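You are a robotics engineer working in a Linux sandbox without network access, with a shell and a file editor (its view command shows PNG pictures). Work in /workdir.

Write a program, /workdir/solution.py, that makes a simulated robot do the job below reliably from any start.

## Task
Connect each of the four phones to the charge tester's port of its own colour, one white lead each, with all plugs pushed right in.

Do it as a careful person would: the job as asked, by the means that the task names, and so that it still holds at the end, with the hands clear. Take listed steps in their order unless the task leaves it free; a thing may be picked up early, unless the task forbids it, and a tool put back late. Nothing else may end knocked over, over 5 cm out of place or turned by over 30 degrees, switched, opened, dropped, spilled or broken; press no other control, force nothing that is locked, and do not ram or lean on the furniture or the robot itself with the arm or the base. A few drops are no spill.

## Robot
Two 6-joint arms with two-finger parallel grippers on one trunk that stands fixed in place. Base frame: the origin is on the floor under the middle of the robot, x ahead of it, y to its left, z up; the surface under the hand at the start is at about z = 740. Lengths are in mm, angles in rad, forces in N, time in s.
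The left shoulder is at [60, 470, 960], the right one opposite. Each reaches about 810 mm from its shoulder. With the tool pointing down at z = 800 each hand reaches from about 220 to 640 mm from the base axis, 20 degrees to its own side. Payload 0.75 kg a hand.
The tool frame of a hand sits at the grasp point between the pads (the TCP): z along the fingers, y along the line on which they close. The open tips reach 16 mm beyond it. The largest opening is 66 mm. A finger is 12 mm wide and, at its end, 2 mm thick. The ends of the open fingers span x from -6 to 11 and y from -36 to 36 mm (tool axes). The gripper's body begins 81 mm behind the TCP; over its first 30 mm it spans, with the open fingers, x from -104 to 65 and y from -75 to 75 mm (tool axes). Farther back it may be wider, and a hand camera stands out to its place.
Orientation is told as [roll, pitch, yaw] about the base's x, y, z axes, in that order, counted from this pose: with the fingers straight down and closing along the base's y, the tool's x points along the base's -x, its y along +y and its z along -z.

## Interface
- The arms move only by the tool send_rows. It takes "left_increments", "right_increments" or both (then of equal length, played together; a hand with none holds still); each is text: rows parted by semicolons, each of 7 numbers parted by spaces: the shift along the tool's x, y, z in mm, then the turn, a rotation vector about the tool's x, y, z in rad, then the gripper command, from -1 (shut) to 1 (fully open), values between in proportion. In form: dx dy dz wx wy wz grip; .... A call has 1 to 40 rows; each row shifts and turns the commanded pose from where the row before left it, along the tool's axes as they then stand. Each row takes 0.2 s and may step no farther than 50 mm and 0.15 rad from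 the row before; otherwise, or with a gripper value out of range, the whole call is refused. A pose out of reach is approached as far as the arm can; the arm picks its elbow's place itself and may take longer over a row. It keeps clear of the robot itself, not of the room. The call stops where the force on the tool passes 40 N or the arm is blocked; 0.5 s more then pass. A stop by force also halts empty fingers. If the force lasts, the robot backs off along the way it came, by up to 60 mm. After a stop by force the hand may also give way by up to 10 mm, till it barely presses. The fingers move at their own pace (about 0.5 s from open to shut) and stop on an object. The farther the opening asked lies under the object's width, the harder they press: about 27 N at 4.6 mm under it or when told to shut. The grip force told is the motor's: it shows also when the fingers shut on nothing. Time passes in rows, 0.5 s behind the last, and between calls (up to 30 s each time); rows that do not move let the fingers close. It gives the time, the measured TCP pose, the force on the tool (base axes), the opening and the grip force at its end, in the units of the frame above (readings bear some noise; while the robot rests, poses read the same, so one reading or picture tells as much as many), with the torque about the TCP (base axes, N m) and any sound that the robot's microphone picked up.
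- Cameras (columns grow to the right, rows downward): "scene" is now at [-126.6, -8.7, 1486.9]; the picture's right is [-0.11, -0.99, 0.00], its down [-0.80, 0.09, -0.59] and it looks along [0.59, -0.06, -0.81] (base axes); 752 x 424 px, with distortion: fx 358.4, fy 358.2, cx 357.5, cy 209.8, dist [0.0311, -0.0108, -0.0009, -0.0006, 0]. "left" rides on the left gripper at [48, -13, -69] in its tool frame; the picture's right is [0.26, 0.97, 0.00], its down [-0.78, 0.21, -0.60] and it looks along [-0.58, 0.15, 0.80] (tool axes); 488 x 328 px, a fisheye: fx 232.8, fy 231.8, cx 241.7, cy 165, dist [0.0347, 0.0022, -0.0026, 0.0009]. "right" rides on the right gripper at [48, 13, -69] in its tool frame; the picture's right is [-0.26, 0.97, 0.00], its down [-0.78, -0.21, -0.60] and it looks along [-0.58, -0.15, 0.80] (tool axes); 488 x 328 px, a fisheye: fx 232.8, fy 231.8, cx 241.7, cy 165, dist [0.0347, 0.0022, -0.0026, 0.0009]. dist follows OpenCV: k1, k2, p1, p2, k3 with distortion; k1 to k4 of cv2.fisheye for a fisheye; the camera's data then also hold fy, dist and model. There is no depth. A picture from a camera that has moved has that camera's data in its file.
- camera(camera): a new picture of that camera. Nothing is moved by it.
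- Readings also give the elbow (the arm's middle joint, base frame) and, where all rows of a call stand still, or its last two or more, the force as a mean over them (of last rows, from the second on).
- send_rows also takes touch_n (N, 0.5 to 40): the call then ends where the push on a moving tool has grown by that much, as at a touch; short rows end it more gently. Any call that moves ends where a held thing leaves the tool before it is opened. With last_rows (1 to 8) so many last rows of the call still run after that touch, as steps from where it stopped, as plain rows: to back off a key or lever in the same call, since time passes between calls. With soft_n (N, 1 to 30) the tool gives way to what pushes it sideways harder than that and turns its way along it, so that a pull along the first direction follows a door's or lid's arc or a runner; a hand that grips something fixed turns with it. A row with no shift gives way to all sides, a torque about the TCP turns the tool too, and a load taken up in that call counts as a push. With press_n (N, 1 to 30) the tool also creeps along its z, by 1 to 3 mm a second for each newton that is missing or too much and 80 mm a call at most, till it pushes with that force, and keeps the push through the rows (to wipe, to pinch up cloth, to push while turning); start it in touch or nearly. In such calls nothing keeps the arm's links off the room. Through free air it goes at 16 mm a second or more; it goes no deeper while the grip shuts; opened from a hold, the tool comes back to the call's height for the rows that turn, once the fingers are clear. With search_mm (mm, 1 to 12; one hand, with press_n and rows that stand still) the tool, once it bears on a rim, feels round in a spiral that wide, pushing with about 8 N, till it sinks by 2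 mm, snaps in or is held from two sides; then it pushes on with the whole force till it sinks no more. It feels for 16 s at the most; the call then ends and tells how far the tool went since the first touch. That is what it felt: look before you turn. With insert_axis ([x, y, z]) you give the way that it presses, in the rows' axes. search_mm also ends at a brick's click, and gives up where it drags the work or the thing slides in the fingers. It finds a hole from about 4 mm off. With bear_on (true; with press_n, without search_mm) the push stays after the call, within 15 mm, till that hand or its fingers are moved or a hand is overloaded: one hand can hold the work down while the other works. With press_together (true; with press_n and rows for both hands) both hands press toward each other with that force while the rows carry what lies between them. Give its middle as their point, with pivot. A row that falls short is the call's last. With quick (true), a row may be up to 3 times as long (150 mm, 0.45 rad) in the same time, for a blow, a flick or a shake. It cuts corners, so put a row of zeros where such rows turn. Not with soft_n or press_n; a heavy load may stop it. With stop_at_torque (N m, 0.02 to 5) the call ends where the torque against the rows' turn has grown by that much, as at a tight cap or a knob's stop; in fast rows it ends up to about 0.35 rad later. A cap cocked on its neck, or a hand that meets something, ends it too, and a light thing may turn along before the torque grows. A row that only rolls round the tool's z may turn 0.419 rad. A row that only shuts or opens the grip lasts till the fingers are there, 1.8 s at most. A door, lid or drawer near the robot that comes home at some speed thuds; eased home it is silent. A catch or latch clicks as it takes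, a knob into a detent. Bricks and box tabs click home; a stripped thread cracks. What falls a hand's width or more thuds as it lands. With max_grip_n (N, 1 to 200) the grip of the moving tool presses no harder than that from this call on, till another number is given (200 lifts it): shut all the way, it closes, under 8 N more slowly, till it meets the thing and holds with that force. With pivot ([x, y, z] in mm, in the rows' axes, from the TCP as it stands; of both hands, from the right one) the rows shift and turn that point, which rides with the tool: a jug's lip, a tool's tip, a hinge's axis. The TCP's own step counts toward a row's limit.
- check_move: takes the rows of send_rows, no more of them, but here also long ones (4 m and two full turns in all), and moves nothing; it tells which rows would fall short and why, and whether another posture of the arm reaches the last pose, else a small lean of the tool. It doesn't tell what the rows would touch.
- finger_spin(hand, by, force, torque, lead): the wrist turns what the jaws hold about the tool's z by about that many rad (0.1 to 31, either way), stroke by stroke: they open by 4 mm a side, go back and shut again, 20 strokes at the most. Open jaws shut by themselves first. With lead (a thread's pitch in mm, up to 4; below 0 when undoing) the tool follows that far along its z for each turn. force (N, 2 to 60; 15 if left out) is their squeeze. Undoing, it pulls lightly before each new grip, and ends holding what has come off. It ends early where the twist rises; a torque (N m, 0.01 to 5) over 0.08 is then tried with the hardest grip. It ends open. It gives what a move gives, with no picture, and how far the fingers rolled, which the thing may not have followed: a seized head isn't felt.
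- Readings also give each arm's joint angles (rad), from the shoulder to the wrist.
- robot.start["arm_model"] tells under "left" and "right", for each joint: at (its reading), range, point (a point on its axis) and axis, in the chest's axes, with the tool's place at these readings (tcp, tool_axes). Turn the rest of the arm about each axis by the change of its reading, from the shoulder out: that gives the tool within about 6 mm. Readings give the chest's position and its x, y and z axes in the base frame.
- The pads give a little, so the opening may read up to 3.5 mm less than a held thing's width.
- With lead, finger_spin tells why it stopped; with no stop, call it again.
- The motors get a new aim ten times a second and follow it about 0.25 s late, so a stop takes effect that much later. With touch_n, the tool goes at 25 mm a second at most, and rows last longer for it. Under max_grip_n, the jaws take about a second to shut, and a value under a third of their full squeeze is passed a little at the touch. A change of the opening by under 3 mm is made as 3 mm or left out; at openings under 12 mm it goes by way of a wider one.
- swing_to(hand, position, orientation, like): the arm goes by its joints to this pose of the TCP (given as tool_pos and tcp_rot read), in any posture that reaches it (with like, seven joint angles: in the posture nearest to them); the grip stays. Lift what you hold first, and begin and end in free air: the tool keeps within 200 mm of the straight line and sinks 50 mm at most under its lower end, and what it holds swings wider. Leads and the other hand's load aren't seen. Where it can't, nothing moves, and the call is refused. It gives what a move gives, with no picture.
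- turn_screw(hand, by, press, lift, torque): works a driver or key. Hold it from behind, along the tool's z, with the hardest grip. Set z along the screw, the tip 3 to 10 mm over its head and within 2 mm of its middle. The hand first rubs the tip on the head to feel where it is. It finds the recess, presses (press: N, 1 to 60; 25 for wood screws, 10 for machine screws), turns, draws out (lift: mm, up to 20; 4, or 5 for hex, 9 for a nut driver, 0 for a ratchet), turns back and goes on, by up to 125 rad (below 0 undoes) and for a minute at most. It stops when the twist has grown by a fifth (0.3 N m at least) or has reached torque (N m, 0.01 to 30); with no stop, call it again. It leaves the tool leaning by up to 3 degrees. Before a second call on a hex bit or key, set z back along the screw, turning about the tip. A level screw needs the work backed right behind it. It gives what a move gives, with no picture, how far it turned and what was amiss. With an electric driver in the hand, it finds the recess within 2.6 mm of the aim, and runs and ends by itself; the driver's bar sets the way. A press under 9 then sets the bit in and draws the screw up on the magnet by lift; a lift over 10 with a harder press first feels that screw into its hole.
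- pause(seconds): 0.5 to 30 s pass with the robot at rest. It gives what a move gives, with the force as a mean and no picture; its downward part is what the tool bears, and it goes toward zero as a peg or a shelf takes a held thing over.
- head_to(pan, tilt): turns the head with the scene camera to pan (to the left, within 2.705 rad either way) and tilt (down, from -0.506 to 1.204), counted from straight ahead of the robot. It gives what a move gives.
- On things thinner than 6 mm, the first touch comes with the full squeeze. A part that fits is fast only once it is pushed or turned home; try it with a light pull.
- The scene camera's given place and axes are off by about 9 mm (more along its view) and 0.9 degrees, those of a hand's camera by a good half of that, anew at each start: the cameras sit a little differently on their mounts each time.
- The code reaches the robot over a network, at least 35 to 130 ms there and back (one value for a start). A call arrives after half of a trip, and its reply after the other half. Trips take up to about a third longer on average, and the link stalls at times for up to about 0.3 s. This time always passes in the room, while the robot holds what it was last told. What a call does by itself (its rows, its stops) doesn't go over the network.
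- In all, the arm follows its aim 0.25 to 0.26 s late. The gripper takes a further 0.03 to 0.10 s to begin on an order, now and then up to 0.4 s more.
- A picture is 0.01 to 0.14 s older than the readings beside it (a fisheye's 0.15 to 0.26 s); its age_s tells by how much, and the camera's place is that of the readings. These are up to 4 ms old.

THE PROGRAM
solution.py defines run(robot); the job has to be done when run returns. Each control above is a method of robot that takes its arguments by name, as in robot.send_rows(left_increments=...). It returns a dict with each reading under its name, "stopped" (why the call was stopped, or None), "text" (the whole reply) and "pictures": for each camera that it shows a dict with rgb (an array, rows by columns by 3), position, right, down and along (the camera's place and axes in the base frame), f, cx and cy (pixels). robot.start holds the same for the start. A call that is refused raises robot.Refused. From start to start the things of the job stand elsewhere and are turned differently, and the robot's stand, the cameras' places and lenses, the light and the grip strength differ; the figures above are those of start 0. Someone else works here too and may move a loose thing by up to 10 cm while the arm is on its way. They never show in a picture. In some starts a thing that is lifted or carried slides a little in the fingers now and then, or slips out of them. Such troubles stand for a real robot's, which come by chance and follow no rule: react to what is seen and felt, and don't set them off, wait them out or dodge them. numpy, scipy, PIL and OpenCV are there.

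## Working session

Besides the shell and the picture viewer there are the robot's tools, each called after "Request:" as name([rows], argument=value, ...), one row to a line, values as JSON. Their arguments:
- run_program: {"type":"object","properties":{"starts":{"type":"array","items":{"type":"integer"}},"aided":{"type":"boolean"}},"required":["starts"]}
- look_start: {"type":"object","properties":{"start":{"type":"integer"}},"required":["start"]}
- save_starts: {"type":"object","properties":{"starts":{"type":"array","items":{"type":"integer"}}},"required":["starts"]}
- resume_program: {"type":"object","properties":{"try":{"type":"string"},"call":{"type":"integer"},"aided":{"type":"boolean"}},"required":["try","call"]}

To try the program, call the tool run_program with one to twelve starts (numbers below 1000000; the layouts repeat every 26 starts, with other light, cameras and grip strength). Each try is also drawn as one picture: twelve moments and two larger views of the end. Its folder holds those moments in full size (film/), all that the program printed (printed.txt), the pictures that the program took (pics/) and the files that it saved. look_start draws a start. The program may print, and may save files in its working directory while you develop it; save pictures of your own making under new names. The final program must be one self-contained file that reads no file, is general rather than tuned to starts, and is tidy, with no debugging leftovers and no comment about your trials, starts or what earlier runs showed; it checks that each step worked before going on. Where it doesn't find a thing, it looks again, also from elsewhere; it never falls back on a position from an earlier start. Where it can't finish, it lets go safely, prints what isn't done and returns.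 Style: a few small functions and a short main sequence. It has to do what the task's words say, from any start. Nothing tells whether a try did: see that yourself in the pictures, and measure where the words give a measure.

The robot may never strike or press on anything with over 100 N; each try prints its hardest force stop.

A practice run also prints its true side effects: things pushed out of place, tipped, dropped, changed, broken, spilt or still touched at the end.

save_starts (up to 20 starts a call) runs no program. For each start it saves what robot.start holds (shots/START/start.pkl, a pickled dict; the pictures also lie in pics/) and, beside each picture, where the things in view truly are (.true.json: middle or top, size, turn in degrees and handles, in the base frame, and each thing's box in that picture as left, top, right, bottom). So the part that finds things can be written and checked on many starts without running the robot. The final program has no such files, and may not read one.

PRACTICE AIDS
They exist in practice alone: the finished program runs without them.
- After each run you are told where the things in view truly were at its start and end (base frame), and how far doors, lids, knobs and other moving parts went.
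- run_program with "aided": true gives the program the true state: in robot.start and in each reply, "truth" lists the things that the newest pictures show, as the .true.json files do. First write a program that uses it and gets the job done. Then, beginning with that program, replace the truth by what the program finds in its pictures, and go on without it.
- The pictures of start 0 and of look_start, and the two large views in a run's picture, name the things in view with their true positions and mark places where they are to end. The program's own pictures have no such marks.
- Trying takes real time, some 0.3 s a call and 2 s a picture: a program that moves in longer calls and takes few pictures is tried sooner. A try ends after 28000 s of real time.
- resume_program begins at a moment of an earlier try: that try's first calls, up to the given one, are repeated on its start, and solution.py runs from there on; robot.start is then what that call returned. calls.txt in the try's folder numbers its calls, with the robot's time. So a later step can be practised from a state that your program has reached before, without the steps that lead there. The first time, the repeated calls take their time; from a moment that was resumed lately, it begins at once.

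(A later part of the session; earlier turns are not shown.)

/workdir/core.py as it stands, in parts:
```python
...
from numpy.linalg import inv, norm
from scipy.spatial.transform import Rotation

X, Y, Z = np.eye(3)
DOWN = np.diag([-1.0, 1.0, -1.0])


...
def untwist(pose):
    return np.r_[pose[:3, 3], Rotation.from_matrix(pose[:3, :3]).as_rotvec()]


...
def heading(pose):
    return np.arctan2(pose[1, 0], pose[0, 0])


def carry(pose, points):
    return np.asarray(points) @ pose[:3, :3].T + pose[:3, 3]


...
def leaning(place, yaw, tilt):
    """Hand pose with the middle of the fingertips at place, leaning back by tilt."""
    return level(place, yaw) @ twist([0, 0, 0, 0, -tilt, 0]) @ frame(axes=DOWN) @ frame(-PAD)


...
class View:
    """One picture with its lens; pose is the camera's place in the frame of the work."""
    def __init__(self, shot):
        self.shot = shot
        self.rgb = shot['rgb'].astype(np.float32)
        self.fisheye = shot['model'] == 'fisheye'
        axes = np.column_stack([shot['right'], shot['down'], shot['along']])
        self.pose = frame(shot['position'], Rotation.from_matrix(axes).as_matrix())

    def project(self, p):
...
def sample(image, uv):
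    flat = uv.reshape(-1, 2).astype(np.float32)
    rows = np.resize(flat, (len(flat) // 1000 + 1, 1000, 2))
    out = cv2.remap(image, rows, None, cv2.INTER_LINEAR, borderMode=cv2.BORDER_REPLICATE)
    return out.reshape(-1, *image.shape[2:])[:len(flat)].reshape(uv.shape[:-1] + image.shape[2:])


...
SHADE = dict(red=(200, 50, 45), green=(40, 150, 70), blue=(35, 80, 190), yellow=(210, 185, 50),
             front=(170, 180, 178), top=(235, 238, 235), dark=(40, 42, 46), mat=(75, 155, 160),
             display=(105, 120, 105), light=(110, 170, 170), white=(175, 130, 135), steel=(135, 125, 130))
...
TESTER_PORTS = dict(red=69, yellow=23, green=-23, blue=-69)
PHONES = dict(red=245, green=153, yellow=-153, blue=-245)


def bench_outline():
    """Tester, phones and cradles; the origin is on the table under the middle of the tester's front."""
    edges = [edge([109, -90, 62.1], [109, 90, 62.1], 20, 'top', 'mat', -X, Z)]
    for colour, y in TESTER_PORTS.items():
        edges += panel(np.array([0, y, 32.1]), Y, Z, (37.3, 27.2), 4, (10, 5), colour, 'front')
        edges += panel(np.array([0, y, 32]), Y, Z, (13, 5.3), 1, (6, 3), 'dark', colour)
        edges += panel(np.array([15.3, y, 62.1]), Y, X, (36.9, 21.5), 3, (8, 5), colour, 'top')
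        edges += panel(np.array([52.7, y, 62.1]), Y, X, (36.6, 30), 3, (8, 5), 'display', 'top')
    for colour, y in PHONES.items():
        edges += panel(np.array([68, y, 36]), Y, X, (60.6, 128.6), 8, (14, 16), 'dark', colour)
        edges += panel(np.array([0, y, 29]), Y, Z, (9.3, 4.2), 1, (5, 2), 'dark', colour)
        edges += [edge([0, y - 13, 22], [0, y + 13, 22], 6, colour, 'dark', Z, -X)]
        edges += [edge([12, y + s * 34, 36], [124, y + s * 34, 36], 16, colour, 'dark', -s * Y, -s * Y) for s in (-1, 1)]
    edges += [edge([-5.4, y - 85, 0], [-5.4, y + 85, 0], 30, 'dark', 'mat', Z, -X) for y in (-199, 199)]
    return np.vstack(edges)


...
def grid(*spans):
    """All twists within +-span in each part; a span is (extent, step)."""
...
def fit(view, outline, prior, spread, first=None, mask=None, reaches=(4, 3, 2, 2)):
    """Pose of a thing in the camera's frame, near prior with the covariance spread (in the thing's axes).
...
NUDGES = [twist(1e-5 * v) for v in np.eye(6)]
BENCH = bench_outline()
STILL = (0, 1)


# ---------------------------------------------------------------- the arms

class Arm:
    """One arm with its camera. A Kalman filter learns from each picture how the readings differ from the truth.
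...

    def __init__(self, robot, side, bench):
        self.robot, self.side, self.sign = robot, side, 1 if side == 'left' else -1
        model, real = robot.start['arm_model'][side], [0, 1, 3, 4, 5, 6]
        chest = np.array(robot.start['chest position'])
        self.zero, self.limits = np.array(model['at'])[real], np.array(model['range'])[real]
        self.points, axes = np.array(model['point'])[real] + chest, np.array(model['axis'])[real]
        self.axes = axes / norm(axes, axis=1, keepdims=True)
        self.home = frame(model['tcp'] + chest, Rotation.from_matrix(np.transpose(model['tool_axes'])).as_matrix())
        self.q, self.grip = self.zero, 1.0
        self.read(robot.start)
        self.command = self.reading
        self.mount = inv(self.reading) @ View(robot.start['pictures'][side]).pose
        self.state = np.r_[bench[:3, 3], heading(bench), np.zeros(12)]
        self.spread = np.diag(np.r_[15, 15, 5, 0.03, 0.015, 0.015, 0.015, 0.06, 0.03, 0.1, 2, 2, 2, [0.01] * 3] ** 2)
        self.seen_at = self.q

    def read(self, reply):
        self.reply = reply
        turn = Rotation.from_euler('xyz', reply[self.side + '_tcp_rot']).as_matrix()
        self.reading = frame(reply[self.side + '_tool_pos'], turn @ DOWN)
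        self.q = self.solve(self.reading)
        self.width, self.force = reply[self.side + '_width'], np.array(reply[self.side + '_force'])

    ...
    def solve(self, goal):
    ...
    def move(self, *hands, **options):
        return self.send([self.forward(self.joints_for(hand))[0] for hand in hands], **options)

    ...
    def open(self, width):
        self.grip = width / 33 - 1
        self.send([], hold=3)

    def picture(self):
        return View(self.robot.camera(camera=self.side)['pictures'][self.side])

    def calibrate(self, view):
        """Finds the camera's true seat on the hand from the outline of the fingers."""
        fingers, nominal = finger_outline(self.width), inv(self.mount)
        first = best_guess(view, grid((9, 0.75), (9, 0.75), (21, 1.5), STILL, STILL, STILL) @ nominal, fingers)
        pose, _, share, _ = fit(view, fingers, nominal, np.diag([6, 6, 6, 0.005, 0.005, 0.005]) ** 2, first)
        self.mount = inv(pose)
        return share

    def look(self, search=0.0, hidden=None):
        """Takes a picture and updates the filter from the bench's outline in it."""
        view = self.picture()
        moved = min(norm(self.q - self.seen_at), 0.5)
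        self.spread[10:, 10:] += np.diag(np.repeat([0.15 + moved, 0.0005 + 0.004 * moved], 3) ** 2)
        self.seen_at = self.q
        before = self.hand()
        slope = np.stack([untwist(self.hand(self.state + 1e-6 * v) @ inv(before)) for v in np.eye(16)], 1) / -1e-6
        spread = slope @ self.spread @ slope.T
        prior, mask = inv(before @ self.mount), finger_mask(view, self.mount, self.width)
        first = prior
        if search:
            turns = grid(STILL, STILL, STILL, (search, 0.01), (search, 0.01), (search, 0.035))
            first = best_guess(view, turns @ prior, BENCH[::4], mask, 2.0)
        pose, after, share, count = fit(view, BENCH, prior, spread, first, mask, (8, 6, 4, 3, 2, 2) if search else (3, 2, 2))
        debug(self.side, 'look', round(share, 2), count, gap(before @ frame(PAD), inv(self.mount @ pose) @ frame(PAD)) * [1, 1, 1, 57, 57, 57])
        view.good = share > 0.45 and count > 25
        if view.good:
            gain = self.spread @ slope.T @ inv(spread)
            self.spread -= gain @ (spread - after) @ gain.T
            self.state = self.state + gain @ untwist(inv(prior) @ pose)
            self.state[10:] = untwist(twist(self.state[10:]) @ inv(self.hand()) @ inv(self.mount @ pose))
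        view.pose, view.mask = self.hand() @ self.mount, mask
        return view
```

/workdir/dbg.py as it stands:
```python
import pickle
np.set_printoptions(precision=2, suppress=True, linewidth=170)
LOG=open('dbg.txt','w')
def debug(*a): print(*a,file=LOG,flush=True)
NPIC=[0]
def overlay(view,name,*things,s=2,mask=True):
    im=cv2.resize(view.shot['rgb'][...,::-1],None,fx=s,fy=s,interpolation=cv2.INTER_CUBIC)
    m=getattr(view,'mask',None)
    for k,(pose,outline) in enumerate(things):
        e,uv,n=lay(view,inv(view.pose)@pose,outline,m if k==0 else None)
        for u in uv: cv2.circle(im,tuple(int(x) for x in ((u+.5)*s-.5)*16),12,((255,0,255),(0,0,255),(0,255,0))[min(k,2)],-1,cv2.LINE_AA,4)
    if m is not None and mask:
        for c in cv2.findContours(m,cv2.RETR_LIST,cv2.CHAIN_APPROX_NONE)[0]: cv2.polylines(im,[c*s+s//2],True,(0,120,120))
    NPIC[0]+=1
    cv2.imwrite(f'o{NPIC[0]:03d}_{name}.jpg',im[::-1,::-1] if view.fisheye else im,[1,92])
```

View /workdir/v/b.png

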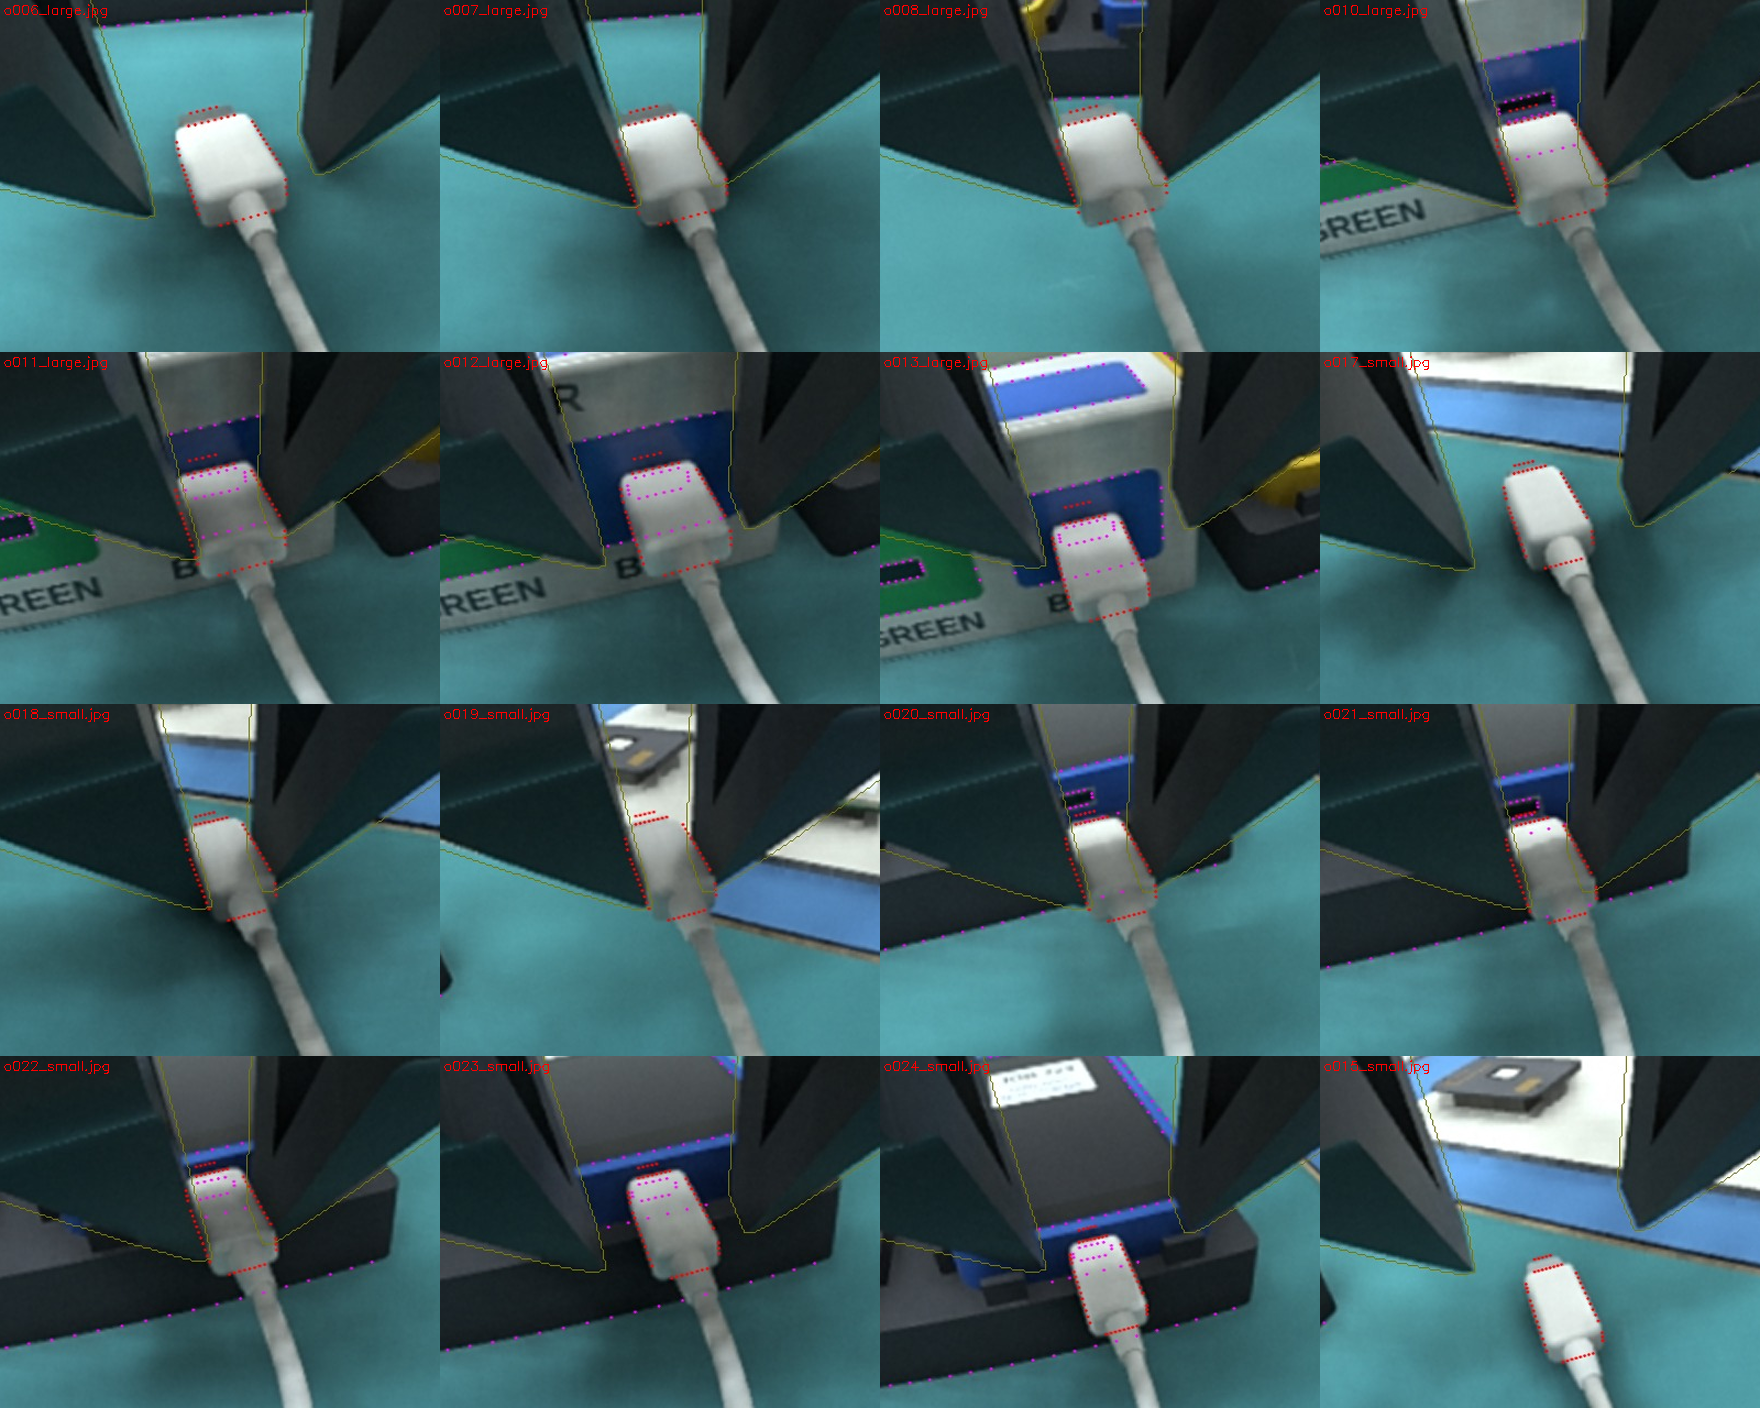

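View /workdir/v/a.png

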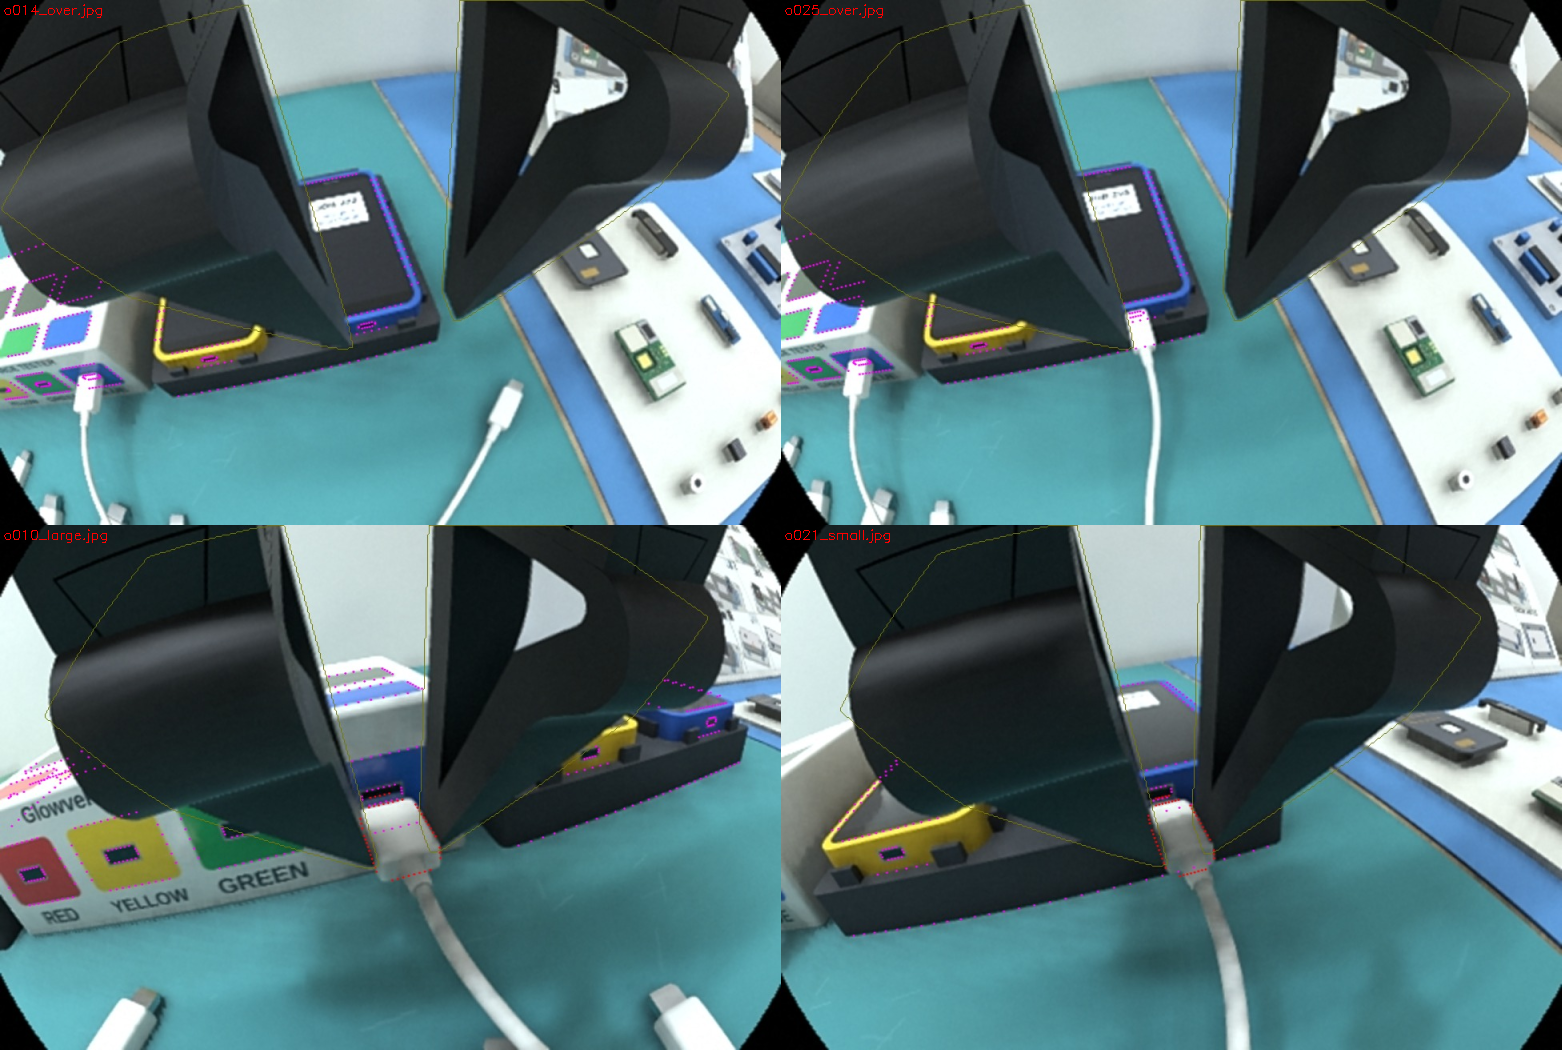

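```bash
cd /workdir; python3 - <<'E'
s=open('core.py').read()
s=s.replace('''def bench_outline():
    """Tester, phones and cradles; the origin is on the table under the middle of the tester's front."""''','''def bench_outline(phones):
    """Tester, phones and cradles; the origin is on the table under the middle of the tester's front."""''')
s=s.replace("for colour, y in PHONES.items():","for colour, y in phones.items():").replace("PHONES = dict(red=245, green=153, yellow=-153, blue=-245)","CRADLE_SLOTS = (245, 153, -153, -245)")
s=s.replace("BENCH = bench_outline()\n","")
s=s.replace("from scipy.spatial","from scipy.optimize import linear_sum_assignment\nfrom scipy.spatial")
s=s.replace('''# ---------------------------------------------------------------- the arms
''','''def likeness(rgb, colour):
    """How strongly pixels show the hue of a colour, whatever their brightness."""
    hue = np.subtract(SHADE[colour], np.mean(SHADE[colour]))
    tint = (rgb - rgb.mean(-1, keepdims=True)) / (rgb.mean(-1, keepdims=True) + 20)
    along = tint @ hue / norm(hue)
    return np.minimum(along, 0.6) - 1.5 * np.sqrt(np.maximum((tint ** 2).sum(-1) - along ** 2, 0))


def find_bench(view):
    """Pose of the tester in the base frame and the slot of each phone, from the scene camera; None if unseen."""
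    poses = grid((200, 5), (320, 5), STILL, STILL, STILL, (0.48, 0.08))
    poses[:, :3, 3] += [520, 0, TABLE]
    score = 0
    for colour, y in TESTER_PORTS.items():
        spots = np.array([[15, y - 10, 62, 1], [15, y + 10, 62, 1], [0, y - 12, 32, 1], [0, y + 12, 32, 1]])
        uv = view.project(carry(inv(view.pose), (poses @ spots.T)[:, :3].transpose(0, 2, 1)))
        score = score + likeness(sample(view.rgb, uv), colour).mean(1)
    seen = inv(view.pose) @ poses[score.argmax()]
    spread = np.diag([10, 10, 4, 0.01, 0.01, 0.1]) ** 2
    seen, _, share, _ = fit(view, bench_outline({}), seen, spread)
    rims = np.array([[(x, y + side, 36) for x in range(15, 125, 5) for side in (-32, 32)] for y in CRADLE_SLOTS])
    rgb = sample(view.rgb, view.project(carry(seen, rims)))
    votes = np.array([np.percentile(likeness(rgb, colour), 70, axis=1) for colour in TESTER_PORTS])
    slots = linear_sum_assignment(-votes)[1]
    phones = {colour: CRADLE_SLOTS[slot] for colour, slot in zip(TESTER_PORTS, slots)}
    seen, _, share, count = fit(view, bench_outline(phones), seen, spread, reaches=(2, 2))
    debug('bench', round(score.max(), 2), round(share, 2), count, votes[range(4), slots], phones, untwist(view.pose @ seen))
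    return (view.pose @ seen, phones) if share > 0.45 and votes[range(4), slots].min() > 0 else None


# ---------------------------------------------------------------- the arms
''')
s=s.replace("DOWN = np.diag([-1.0, 1.0, -1.0])","DOWN = np.diag([-1.0, 1.0, -1.0])\nTABLE = 740")
s=s.replace("def __init__(self, robot, side, bench):","def __init__(self, robot, side):")
s=s.replace("self.state = np.r_[bench[:3, 3], heading(bench), np.zeros(12)]","self.state, self.bench = np.zeros(16), None")
s=s.replace("BENCH[::4]","self.bench[::4]").replace("fit(view, BENCH,","fit(view, self.bench,")
s=s.replace("""        self.q = self.solve(self.reading)
""","""        self.q = np.delete(reply[self.side + '_joint angles'], 2)
        self.q = self.solve(self.reading)
""")
s=s.replace("self.q, self.grip = self.zero, 1.0","self.grip = 1.0")
open('core.py','w').write(s)
E
cat > t8.py <<'E'
import os; os.chdir('/tmp')
exec(open('/workdir/core.py').read()); exec(open('/workdir/dbg.py').read())
import time
debug=print
for s in range(26):
    S=pickle.load(open(f'/workdir/shots/{s}/start.pkl','rb')); t=time.time(); r=find_bench(View(S['pictures']['scene']))
print(time.time()-t)
E
python3 t8.py | sed "s/{'red': 245, 'yellow': -153, 'green': 153, 'blue': -245}/std/"
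cat > solution.py <<'E'
exec(open('/workdir/core.py').read()); exec(open('/workdir/dbg.py').read())
def run(robot):
    arms=[Arm(robot,s) for s in('left','right')]
    for a in arms: a.move(leaning([340,a.sign*330,930],0,0))
    sv=View(robot.camera(camera='scene')['pictures']['scene'])
    bench,phones=find_bench(sv); out=[]
    for a in arms:
        a.state[:4]=*bench[:3,3],heading(bench); a.bench=bench_outline(phones); s=a.sign; yc=-bench[1,3]
        a.move(leaning([-80,yc+s*90,130],0,.2),hold=2); debug(a.calibrate(a.picture()))
        a.look(.18)
        for p,y,t in (([-50,s*200,70],0,.3),([-45,yc+s*40,55],0,.5),([-150,s*170,90],-s*.4,.1)):
            a.move(leaning(p,y,t),hold=2); a.look(.02)
        for p,t in (([-60,s*120,170],-.2),([-150,s*120,170],-.2),([-100,s*260,170],-.2)):
            a.move(leaning(p,0,t),hold=2); v=a.look(); out.append((v.shot,v.pose,v.mask))
        a.move(leaning([-140,yc+s*340,190],0,0))
    pickle.dump((out,sv.shot,bench),open('survey.pkl','wb'))
E
```

```text
bench 2.04 0.81 702 [0.52 0.4  0.28 0.41] std [458.68 -21.69 734.35   0.     0.04  -0.01]
bench 2.09 0.79 686 [0.29 0.32 0.24 0.37] std [546.93 -19.28 740.92   0.     0.01  -0.01]
bench 1.93 0.81 685 [0.37 0.33 0.23 0.34] std [ 522.97 -122.29  738.34   -0.      0.01   -0.01]
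bench 1.75 0.79 682 [0.33 0.27 0.24 0.39] std [536.38 -31.46 737.3    0.     0.01   0.02]
bench 1.9 0.78 678 [0.35 0.34 0.13 0.3 ] std [479.58 -22.24 743.7   -0.     0.01  -0.02]
bench 2.09 0.87 755 [0.43 0.33 0.24 0.34] std [516.67 -62.21 748.63   0.     0.02  -0.  ]
bench 1.97 0.81 704 [0.45 0.37 0.24 0.29] std [523.26  -4.59 743.64   0.     0.01   0.02]
bench 1.96 0.9 774 [0.39 0.31 0.16 0.31] std [526.18  53.25 729.31   0.01   0.02   0.02]
bench 1.97 0.73 630 [0.51 0.33 0.13 0.37] std [532.17 -67.53 730.5    0.     0.     0.02]
bench 2.08 0.75 645 [0.4  0.29 0.17 0.4 ] std [518.91  57.89 746.81  -0.     0.02   0.01]
bench 2.06 0.78 671 [0.49 0.37 0.21 0.38] std [539.53 -24.   742.91   0.01   0.01  -0.01]
bench 2.02 0.76 658 [0.37 0.28 0.23 0.17] std [531.39 -20.4  741.93   0.01   0.01  -0.02]
bench 2.05 0.8 695 [0.44 0.37 0.27 0.42] std [533.43 -45.07 757.54  -0.01   0.01  -0.02]
bench 1.91 0.75 652 [0.5  0.35 0.26 0.37] std [534.04  43.32 749.11   0.02   0.01   0.01]
bench 2.11 0.81 697 [0.46 0.35 0.25 0.38] std [510.13 -10.19 733.59   0.01   0.03   0.  ]
bench 2.03 0.85 731 [0.38 0.34 0.25 0.36] std [519.2  -32.25 746.86  -0.01   0.02   0.01]
bench 2.02 0.69 595 [0.01 0.38 0.17 0.42] std [527.48  24.56 717.15  -0.01   0.03  -0.02]
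bench 1.83 0.7 607 [0.44 0.35 0.19 0.33] std [520.35 -34.9  736.7    0.01   0.02  -0.01]
bench 1.95 0.75 640 [0.36 0.33 0.19 0.35] std [525.1   76.23 744.9   -0.     0.01   0.02]
bench 1.93 0.78 676 [0.15 0.33 0.2  0.46] std [521.56  22.53 752.16  -0.01   0.01   0.01]
bench 2.02 0.73 628 [0.34 0.32 0.2  0.37] std [516.    18.44 747.06  -0.01   0.01  -0.02]
bench 1.93 0.81 702 [0.43 0.32 0.27 0.33] std [481.63  15.08 740.07   0.     0.02  -0.  ]
bench 1.96 0.72 609 [0.45 0.38 0.15 0.36] std [ 532.08 -140.42  738.75   -0.01    0.01   -0.  ]
bench 1.8 0.75 652 [0.46 0.33 0.14 0.32] std [465.36  48.86 734.7   -0.     0.02  -0.  ]
bench 1.8 0.85 738 [0.4  0.3  0.24 0.36] std [481.52 -61.28 736.2    0.01   0.02  -0.01]
bench 2.06 0.83 715 [0.33 0.34 0.16 0.4 ] std [532.32 -29.55 746.35  -0.01   0.01   0.01]
0.32114624977111816
```

Request:
run_program(starts=[2,8,14,20,22,25])

```text
start 2: the program ran to its end; ended at 49 s after 35 calls; force stops 0; side effects: none; picture: runs/008_start2/film.png
truly, at the start (base frame, mm): charging lead middle [259.0, 77.0, 741.0]; small plug middle [347.0, 144.0, 744.0], turned -79.0 degrees; large plug middle [366.0, 46.0, 745.0], turned -80.0 degrees; charging lead middle [361.0, 27.0, 742.0]; small plug middle [472.0, 40.0, 744.0], turned -110.0 degrees; large plug middle [439.0, -54.0, 744.0], turned -110.0 degrees; charging lead middle [341.0, -175.0, 742.0]; small plug middle [394.0, -272.0, 744.0], turned -125.0 degrees; large plug middle [452.0, -190.0, 744.0], turned -125.0 degrees; charging lead middle [335.0, -353.0, 742.0]; small plug middle [417.0, -428.0, 744.0], turned -106.0 degrees; large plug middle [445.0, -332.0, 744.0], turned -106.0 degrees; green phone middle [596.0, 28.0, 769.0], turned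 -90.0 degrees; red phone middle [596.0, 120.0, 769.0], turned -90.0 degrees; yellow phone middle [596.0, -278.0, 769.0], turned -90.0 degrees; blue phone middle [596.0, -370.0, 769.0], turned -90.0 degrees
truly, at the end (base frame, mm): charging lead middle [259.0, 77.0, 741.0]; small plug middle [347.0, 144.0, 744.0], turned -79.0 degrees; large plug middle [366.0, 46.0, 745.0], turned -80.0 degrees; charging lead middle [361.0, 27.0, 742.0]; small plug middle [472.0, 40.0, 744.0], turned -110.0 degrees; large plug middle [439.0, -54.0, 744.0], turned -110.0 degrees; charging lead middle [341.0, -175.0, 742.0]; small plug middle [394.0, -272.0, 744.0], turned -125.0 degrees; large plug middle [452.0, -190.0, 744.0], turned -125.0 degrees; charging lead middle [335.0, -353.0, 742.0]; small plug middle [417.0, -428.0, 744.0], turned -106.0 degrees; large plug middle [445.0, -332.0, 744.0], turned -106.0 degrees; coin motor middle [376.0, -517.0, 753.0], turned -90.0 degrees; blue phone middle [596.0, -370.0, 769.0], turned -90.0 degrees; clamp knob middle [568.0, 420.0, 750.0], turned -90.0 degrees; yellow phone middle [596.0, -278.0, 769.0], turned -90.0 degrees

start 8: the program ran to its end; ended at 45 s after 35 calls; force stops 0; side effects: none; picture: runs/008_start8/film.png
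truly, at the start (base frame, mm): charging lead middle [265.0, 20.0, 742.0]; small plug middle [323.0, 114.0, 744.0], turned -59.0 degrees; large plug middle [377.0, 30.0, 745.0], turned -59.0 degrees; charging lead middle [364.0, 37.0, 742.0]; small plug middle [472.0, 61.0, 744.0], turned -104.0 degrees; large plug middle [449.0, -36.0, 744.0], turned -104.0 degrees; charging lead middle [356.0, -132.0, 742.0]; small plug middle [438.0, -207.0, 744.0], turned -106.0 degrees; large plug middle [467.0, -112.0, 744.0], turned -106.0 degrees; charging lead middle [367.0, -327.0, 742.0]; small plug middle [472.0, -360.0, 744.0], turned -81.0 degrees; large plug middle [458.0, -262.0, 744.0], turned -81.0 degrees; green phone middle [596.0, 78.0, 769.0], turned -90.0 degrees; yellow phone middle [596.0, -228.0, 769.0], turned -90.0 degrees; red phone middle [596.0, 170.0, 769.0], turned -90.0 degrees; blue phone middle [596.0, -320.0, 769.0], turned -90.0 degrees
truly, at the end (base frame, mm): charging lead middle [265.0, 20.0, 742.0]; small plug middle [323.0, 114.0, 744.0], turned -59.0 degrees; large plug middle [377.0, 30.0, 745.0], turned -59.0 degrees; charging lead middle [364.0, 37.0, 742.0]; small plug middle [472.0, 61.0, 744.0], turned -104.0 degrees; large plug middle [449.0, -36.0, 744.0], turned -104.0 degrees; charging lead middle [356.0, -132.0, 742.0]; small plug middle [438.0, -207.0, 744.0], turned -106.0 degrees; large plug middle [467.0, -112.0, 744.0], turned -106.0 degrees; charging lead middle [367.0, -327.0, 742.0]; small plug middle [472.0, -360.0, 744.0], turned -81.0 degrees; large plug middle [458.0, -262.0, 744.0], turned -81.0 degrees; coin motor middle [376.0, -467.0, 753.0], turned -90.0 degrees; phone main board middle [458.0, -485.0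, 753.0], turned -90.0 degrees; grilled earpiece middle [376.0, -509.0, 753.0], turned -90.0 degrees; blue phone middle [596.0, -320.0, 769.0], turned -90.0 degrees

start 14: the program ran to its end; ended at 46 s after 35 calls; force stops 0; side effects: none; picture: runs/008_start14/film.png
truly, at the start (base frame, mm): charging lead middle [357.0, 117.0, 742.0]; small plug middle [461.0, 156.0, 744.0], turned -96.0 degrees; large plug middle [452.0, 56.0, 744.0], turned -96.0 degrees; charging lead middle [369.0, -90.0, 743.0]; small plug middle [449.0, -13.0, 744.0], turned -75.0 degrees; large plug middle [479.0, -108.0, 744.0], turned -72.0 degrees; charging lead middle [366.0, -84.0, 744.0]; small plug middle [450.0, -154.0, 744.0], turned -101.0 degrees; large plug middle [475.0, -56.0, 744.0], turned -102.0 degrees; charging lead middle [341.0, -254.0, 742.0]; small plug middle [415.0, -336.0, 744.0], turned -112.0 degrees; large plug middle [453.0, -244.0, 744.0], turned -112.0 degrees; green phone middle [596.0, 128.0, 769.0], turned -90.0 degrees; red phone middle [596.0, 220.0, 769.0], turned -90.0 degrees; coin motor middle [376.0, -417.0, 753.0], turned -90.0 degrees; yellow phone middle [596.0, -178.0, 769.0], turned -90.0 degrees
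truly, at the end (base frame, mm): charging lead middle [357.0, 117.0, 742.0]; small plug middle [461.0, 156.0, 744.0], turned -96.0 degrees; large plug middle [452.0, 56.0, 744.0], turned -96.0 degrees; charging lead middle [369.0, -90.0, 743.0]; small plug middle [449.0, -13.0, 744.0], turned -75.0 degrees; large plug middle [479.0, -108.0, 744.0], turned -72.0 degrees; charging lead middle [366.0, -84.0, 744.0]; small plug middle [450.0, -154.0, 744.0], turned -101.0 degrees; large plug middle [475.0, -56.0, 744.0], turned -102.0 degrees; charging lead middle [341.0, -254.0, 742.0]; small plug middle [415.0, -336.0, 744.0], turned -112.0 degrees; large plug middle [453.0, -244.0, 744.0], turned -112.0 degrees; coin motor middle [376.0, -417.0, 753.0], turned -90.0 degrees; grilled earpiece middle [376.0, -459.0, 753.0], turned -90.0 degrees; phone main board middle [458.0, -435.0, 753.0], turned -90.0 degrees; headphone module middle [376.0, -501.0, 753.0], turned -90.0 degrees

start 20: the program ran to its end; ended at 43 s after 35 calls; force stops 0; side effects: none; picture: runs/008_start20/film.png
truly, at the start (base frame, mm): charging lead middle [301.0, 143.0, 742.0]; small plug middle [385.0, 216.0, 744.0], turned -77.0 degrees; large plug middle [410.0, 119.0, 744.0], turned -77.0 degrees; charging lead middle [361.0, 139.0, 743.0]; small plug middle [471.0, 166.0, 744.0], turned -104.0 degrees; large plug middle [445.0, 68.0, 744.0], turned -99.0 degrees; charging lead middle [379.0, -41.0, 743.0]; small plug middle [479.0, -70.0, 744.0], turned -85.0 degrees; large plug middle [472.0, 29.0, 744.0], turned -85.0 degrees; charging lead middle [279.0, -121.0, 742.0]; small plug middle [373.0, -180.0, 744.0], turned -96.0 degrees; large plug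 middle [384.0, -81.0, 744.0], turned -96.0 degrees; green phone middle [596.0, 178.0, 769.0], turned -90.0 degrees; red phone middle [596.0, 270.0, 769.0], turned -90.0 degrees; coin motor middle [376.0, -367.0, 753.0], turned -90.0 degrees; yellow phone middle [596.0, -128.0, 769.0], turned -90.0 degrees
truly, at the end (base frame, mm): charging lead middle [301.0, 143.0, 742.0]; small plug middle [385.0, 216.0, 744.0], turned -77.0 degrees; large plug middle [410.0, 119.0, 744.0], turned -77.0 degrees; charging lead middle [361.0, 139.0, 743.0]; small plug middle [471.0, 166.0, 744.0], turned -104.0 degrees; large plug middle [445.0, 68.0, 744.0], turned -99.0 degrees; charging lead middle [379.0, -41.0, 743.0]; small plug middle [479.0, -70.0, 744.0], turned -85.0 degrees; large plug middle [472.0, 29.0, 744.0], turned -85.0 degrees; charging lead middle [279.0, -121.0, 742.0]; small plug middle [373.0, -180.0, 744.0], turned -96.0 degrees; large plug middle [384.0, -81.0, 744.0], turned -96.0 degrees; coin motor middle [376.0, -367.0, 753.0], turned -90.0 degrees; grilled earpiece middle [376.0, -409.0, 753.0], turned -90.0 degrees; phone main board middle [458.0, -385.0, 753.0], turned -90.0 degrees; headphone module middle [376.0, -451.0, 753.0], turned -90.0 degrees

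start 22: the program ran to its end; ended at 46 s after 35 calls; force stops 0; side effects: none; picture: runs/008_start22/film.png
truly, at the start (base frame, mm): charging lead middle [259.0, 56.0, 741.0]; small plug middle [339.0, 133.0, 744.0], turned -73.0 degrees; large plug middle [369.0, 38.0, 745.0], turned -74.0 degrees; charging lead middle [348.0, -30.0, 742.0]; small plug middle [459.0, -22.0, 744.0], turned -113.0 degrees; large plug middle [421.0, -115.0, 744.0], turned -112.0 degrees; charging lead middle [325.0, -113.0, 743.0]; small plug middle [429.0, -164.0, 744.0], turned -88.0 degrees; large plug middle [419.0, -61.0, 744.0], turned -94.0 degrees; charging lead middle [362.0, -359.0, 742.0]; small plug middle [425.0, -451.0, 744.0], turned -119.0 degrees; large plug middle [474.0, -364.0, 744.0], turned -119.0 degrees; green phone middle [596.0, 28.0, 769.0], turned -90.0 degrees; red phone middle [596.0, 120.0, 769.0], turned -90.0 degrees; blue phone middle [596.0, -370.0, 769.0], turned -90.0 degrees; yellow phone middle [596.0, -278.0, 769.0], turned -90.0 degrees
truly, at the end (base frame, mm): charging lead middle [259.0, 56.0, 741.0]; small plug middle [339.0, 133.0, 744.0], turned -73.0 degrees; large plug middle [369.0, 38.0, 745.0], turned -74.0 degrees; charging lead middle [348.0, -30.0, 742.0]; small plug middle [459.0, -22.0, 744.0], turned -113.0 degrees; large plug middle [421.0, -115.0, 744.0], turned -112.0 degrees; charging lead middle [325.0, -113.0, 743.0]; small plug middle [429.0, -164.0, 744.0], turned -88.0 degrees; large plug middle [419.0, -61.0, 744.0], turned -94.0 degrees; charging lead middle [362.0, -359.0, 742.0]; small plug middle [425.0, -451.0, 744.0], turned -119.0 degrees; large plug middle [474.0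, -364.0, 744.0], turned -119.0 degrees; clamp knob middle [568.0, 420.0, 750.0], turned -90.0 degrees; coin motor middle [376.0, -517.0, 753.0], turned -90.0 degrees; blue phone middle [596.0, -370.0, 769.0], turned -90.0 degrees; yellow phone middle [596.0, -278.0, 769.0], turned -90.0 degrees

start 25: the program ran to its end; ended at 44 s after 35 calls; force stops 0; side effects: none; picture: runs/008_start25/film.png
truly, at the start (base frame, mm): charging lead middle [270.0, 179.0, 742.0]; small plug middle [363.0, 240.0, 744.0], turned -83.0 degrees; large plug middle [375.0, 141.0, 745.0], turned -85.0 degrees; charging lead middle [355.0, 113.0, 742.0]; small plug middle [466.0, 112.0, 744.0], turned -117.0 degrees; large plug middle [422.0, 23.0, 744.0], turned -117.0 degrees; charging lead middle [314.0, -100.0, 743.0]; small plug middle [402.0, -168.0, 744.0], turned -101.0 degrees; large plug middle [422.0, -71.0, 744.0], turned -101.0 degrees; charging lead middle [293.0, -127.0, 742.0]; small plug middle [371.0, -207.0, 744.0], turned -108.0 degrees; large plug middle [404.0, -112.0, 744.0], turned -108.0 degrees; coin motor middle [376.0, -417.0, 753.0], turned -90.0 degrees; yellow phone middle [596.0, -178.0, 769.0], turned -90.0 degrees; green phone middle [596.0, 128.0, 769.0], turned -90.0 degrees; blue phone middle [596.0, -270.0, 769.0], turned -90.0 degrees
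truly, at the end (base frame, mm): charging lead middle [270.0, 179.0, 742.0]; small plug middle [363.0, 240.0, 744.0], turned -83.0 degrees; large plug middle [375.0, 141.0, 745.0], turned -85.0 degrees; charging lead middle [355.0, 113.0, 742.0]; small plug middle [466.0, 112.0, 744.0], turned -117.0 degrees; large plug middle [422.0, 23.0, 744.0], turned -117.0 degrees; charging lead middle [314.0, -100.0, 743.0]; small plug middle [402.0, -168.0, 744.0], turned -101.0 degrees; large plug middle [422.0, -71.0, 744.0], turned -101.0 degrees; charging lead middle [293.0, -127.0, 742.0]; small plug middle [371.0, -207.0, 744.0], turned -108.0 degrees; large plug middle [404.0, -112.0, 744.0], turned -108.0 degrees; coin motor middle [376.0, -417.0, 753.0], turned -90.0 degrees; phone main board middle [458.0, -435.0, 753.0], turned -90.0 degrees; grilled earpiece middle [376.0, -459.0, 753.0], turned -90.0 degrees; headphone module middle [376.0, -501.0, 753.0], turned -90.0 degrees
```

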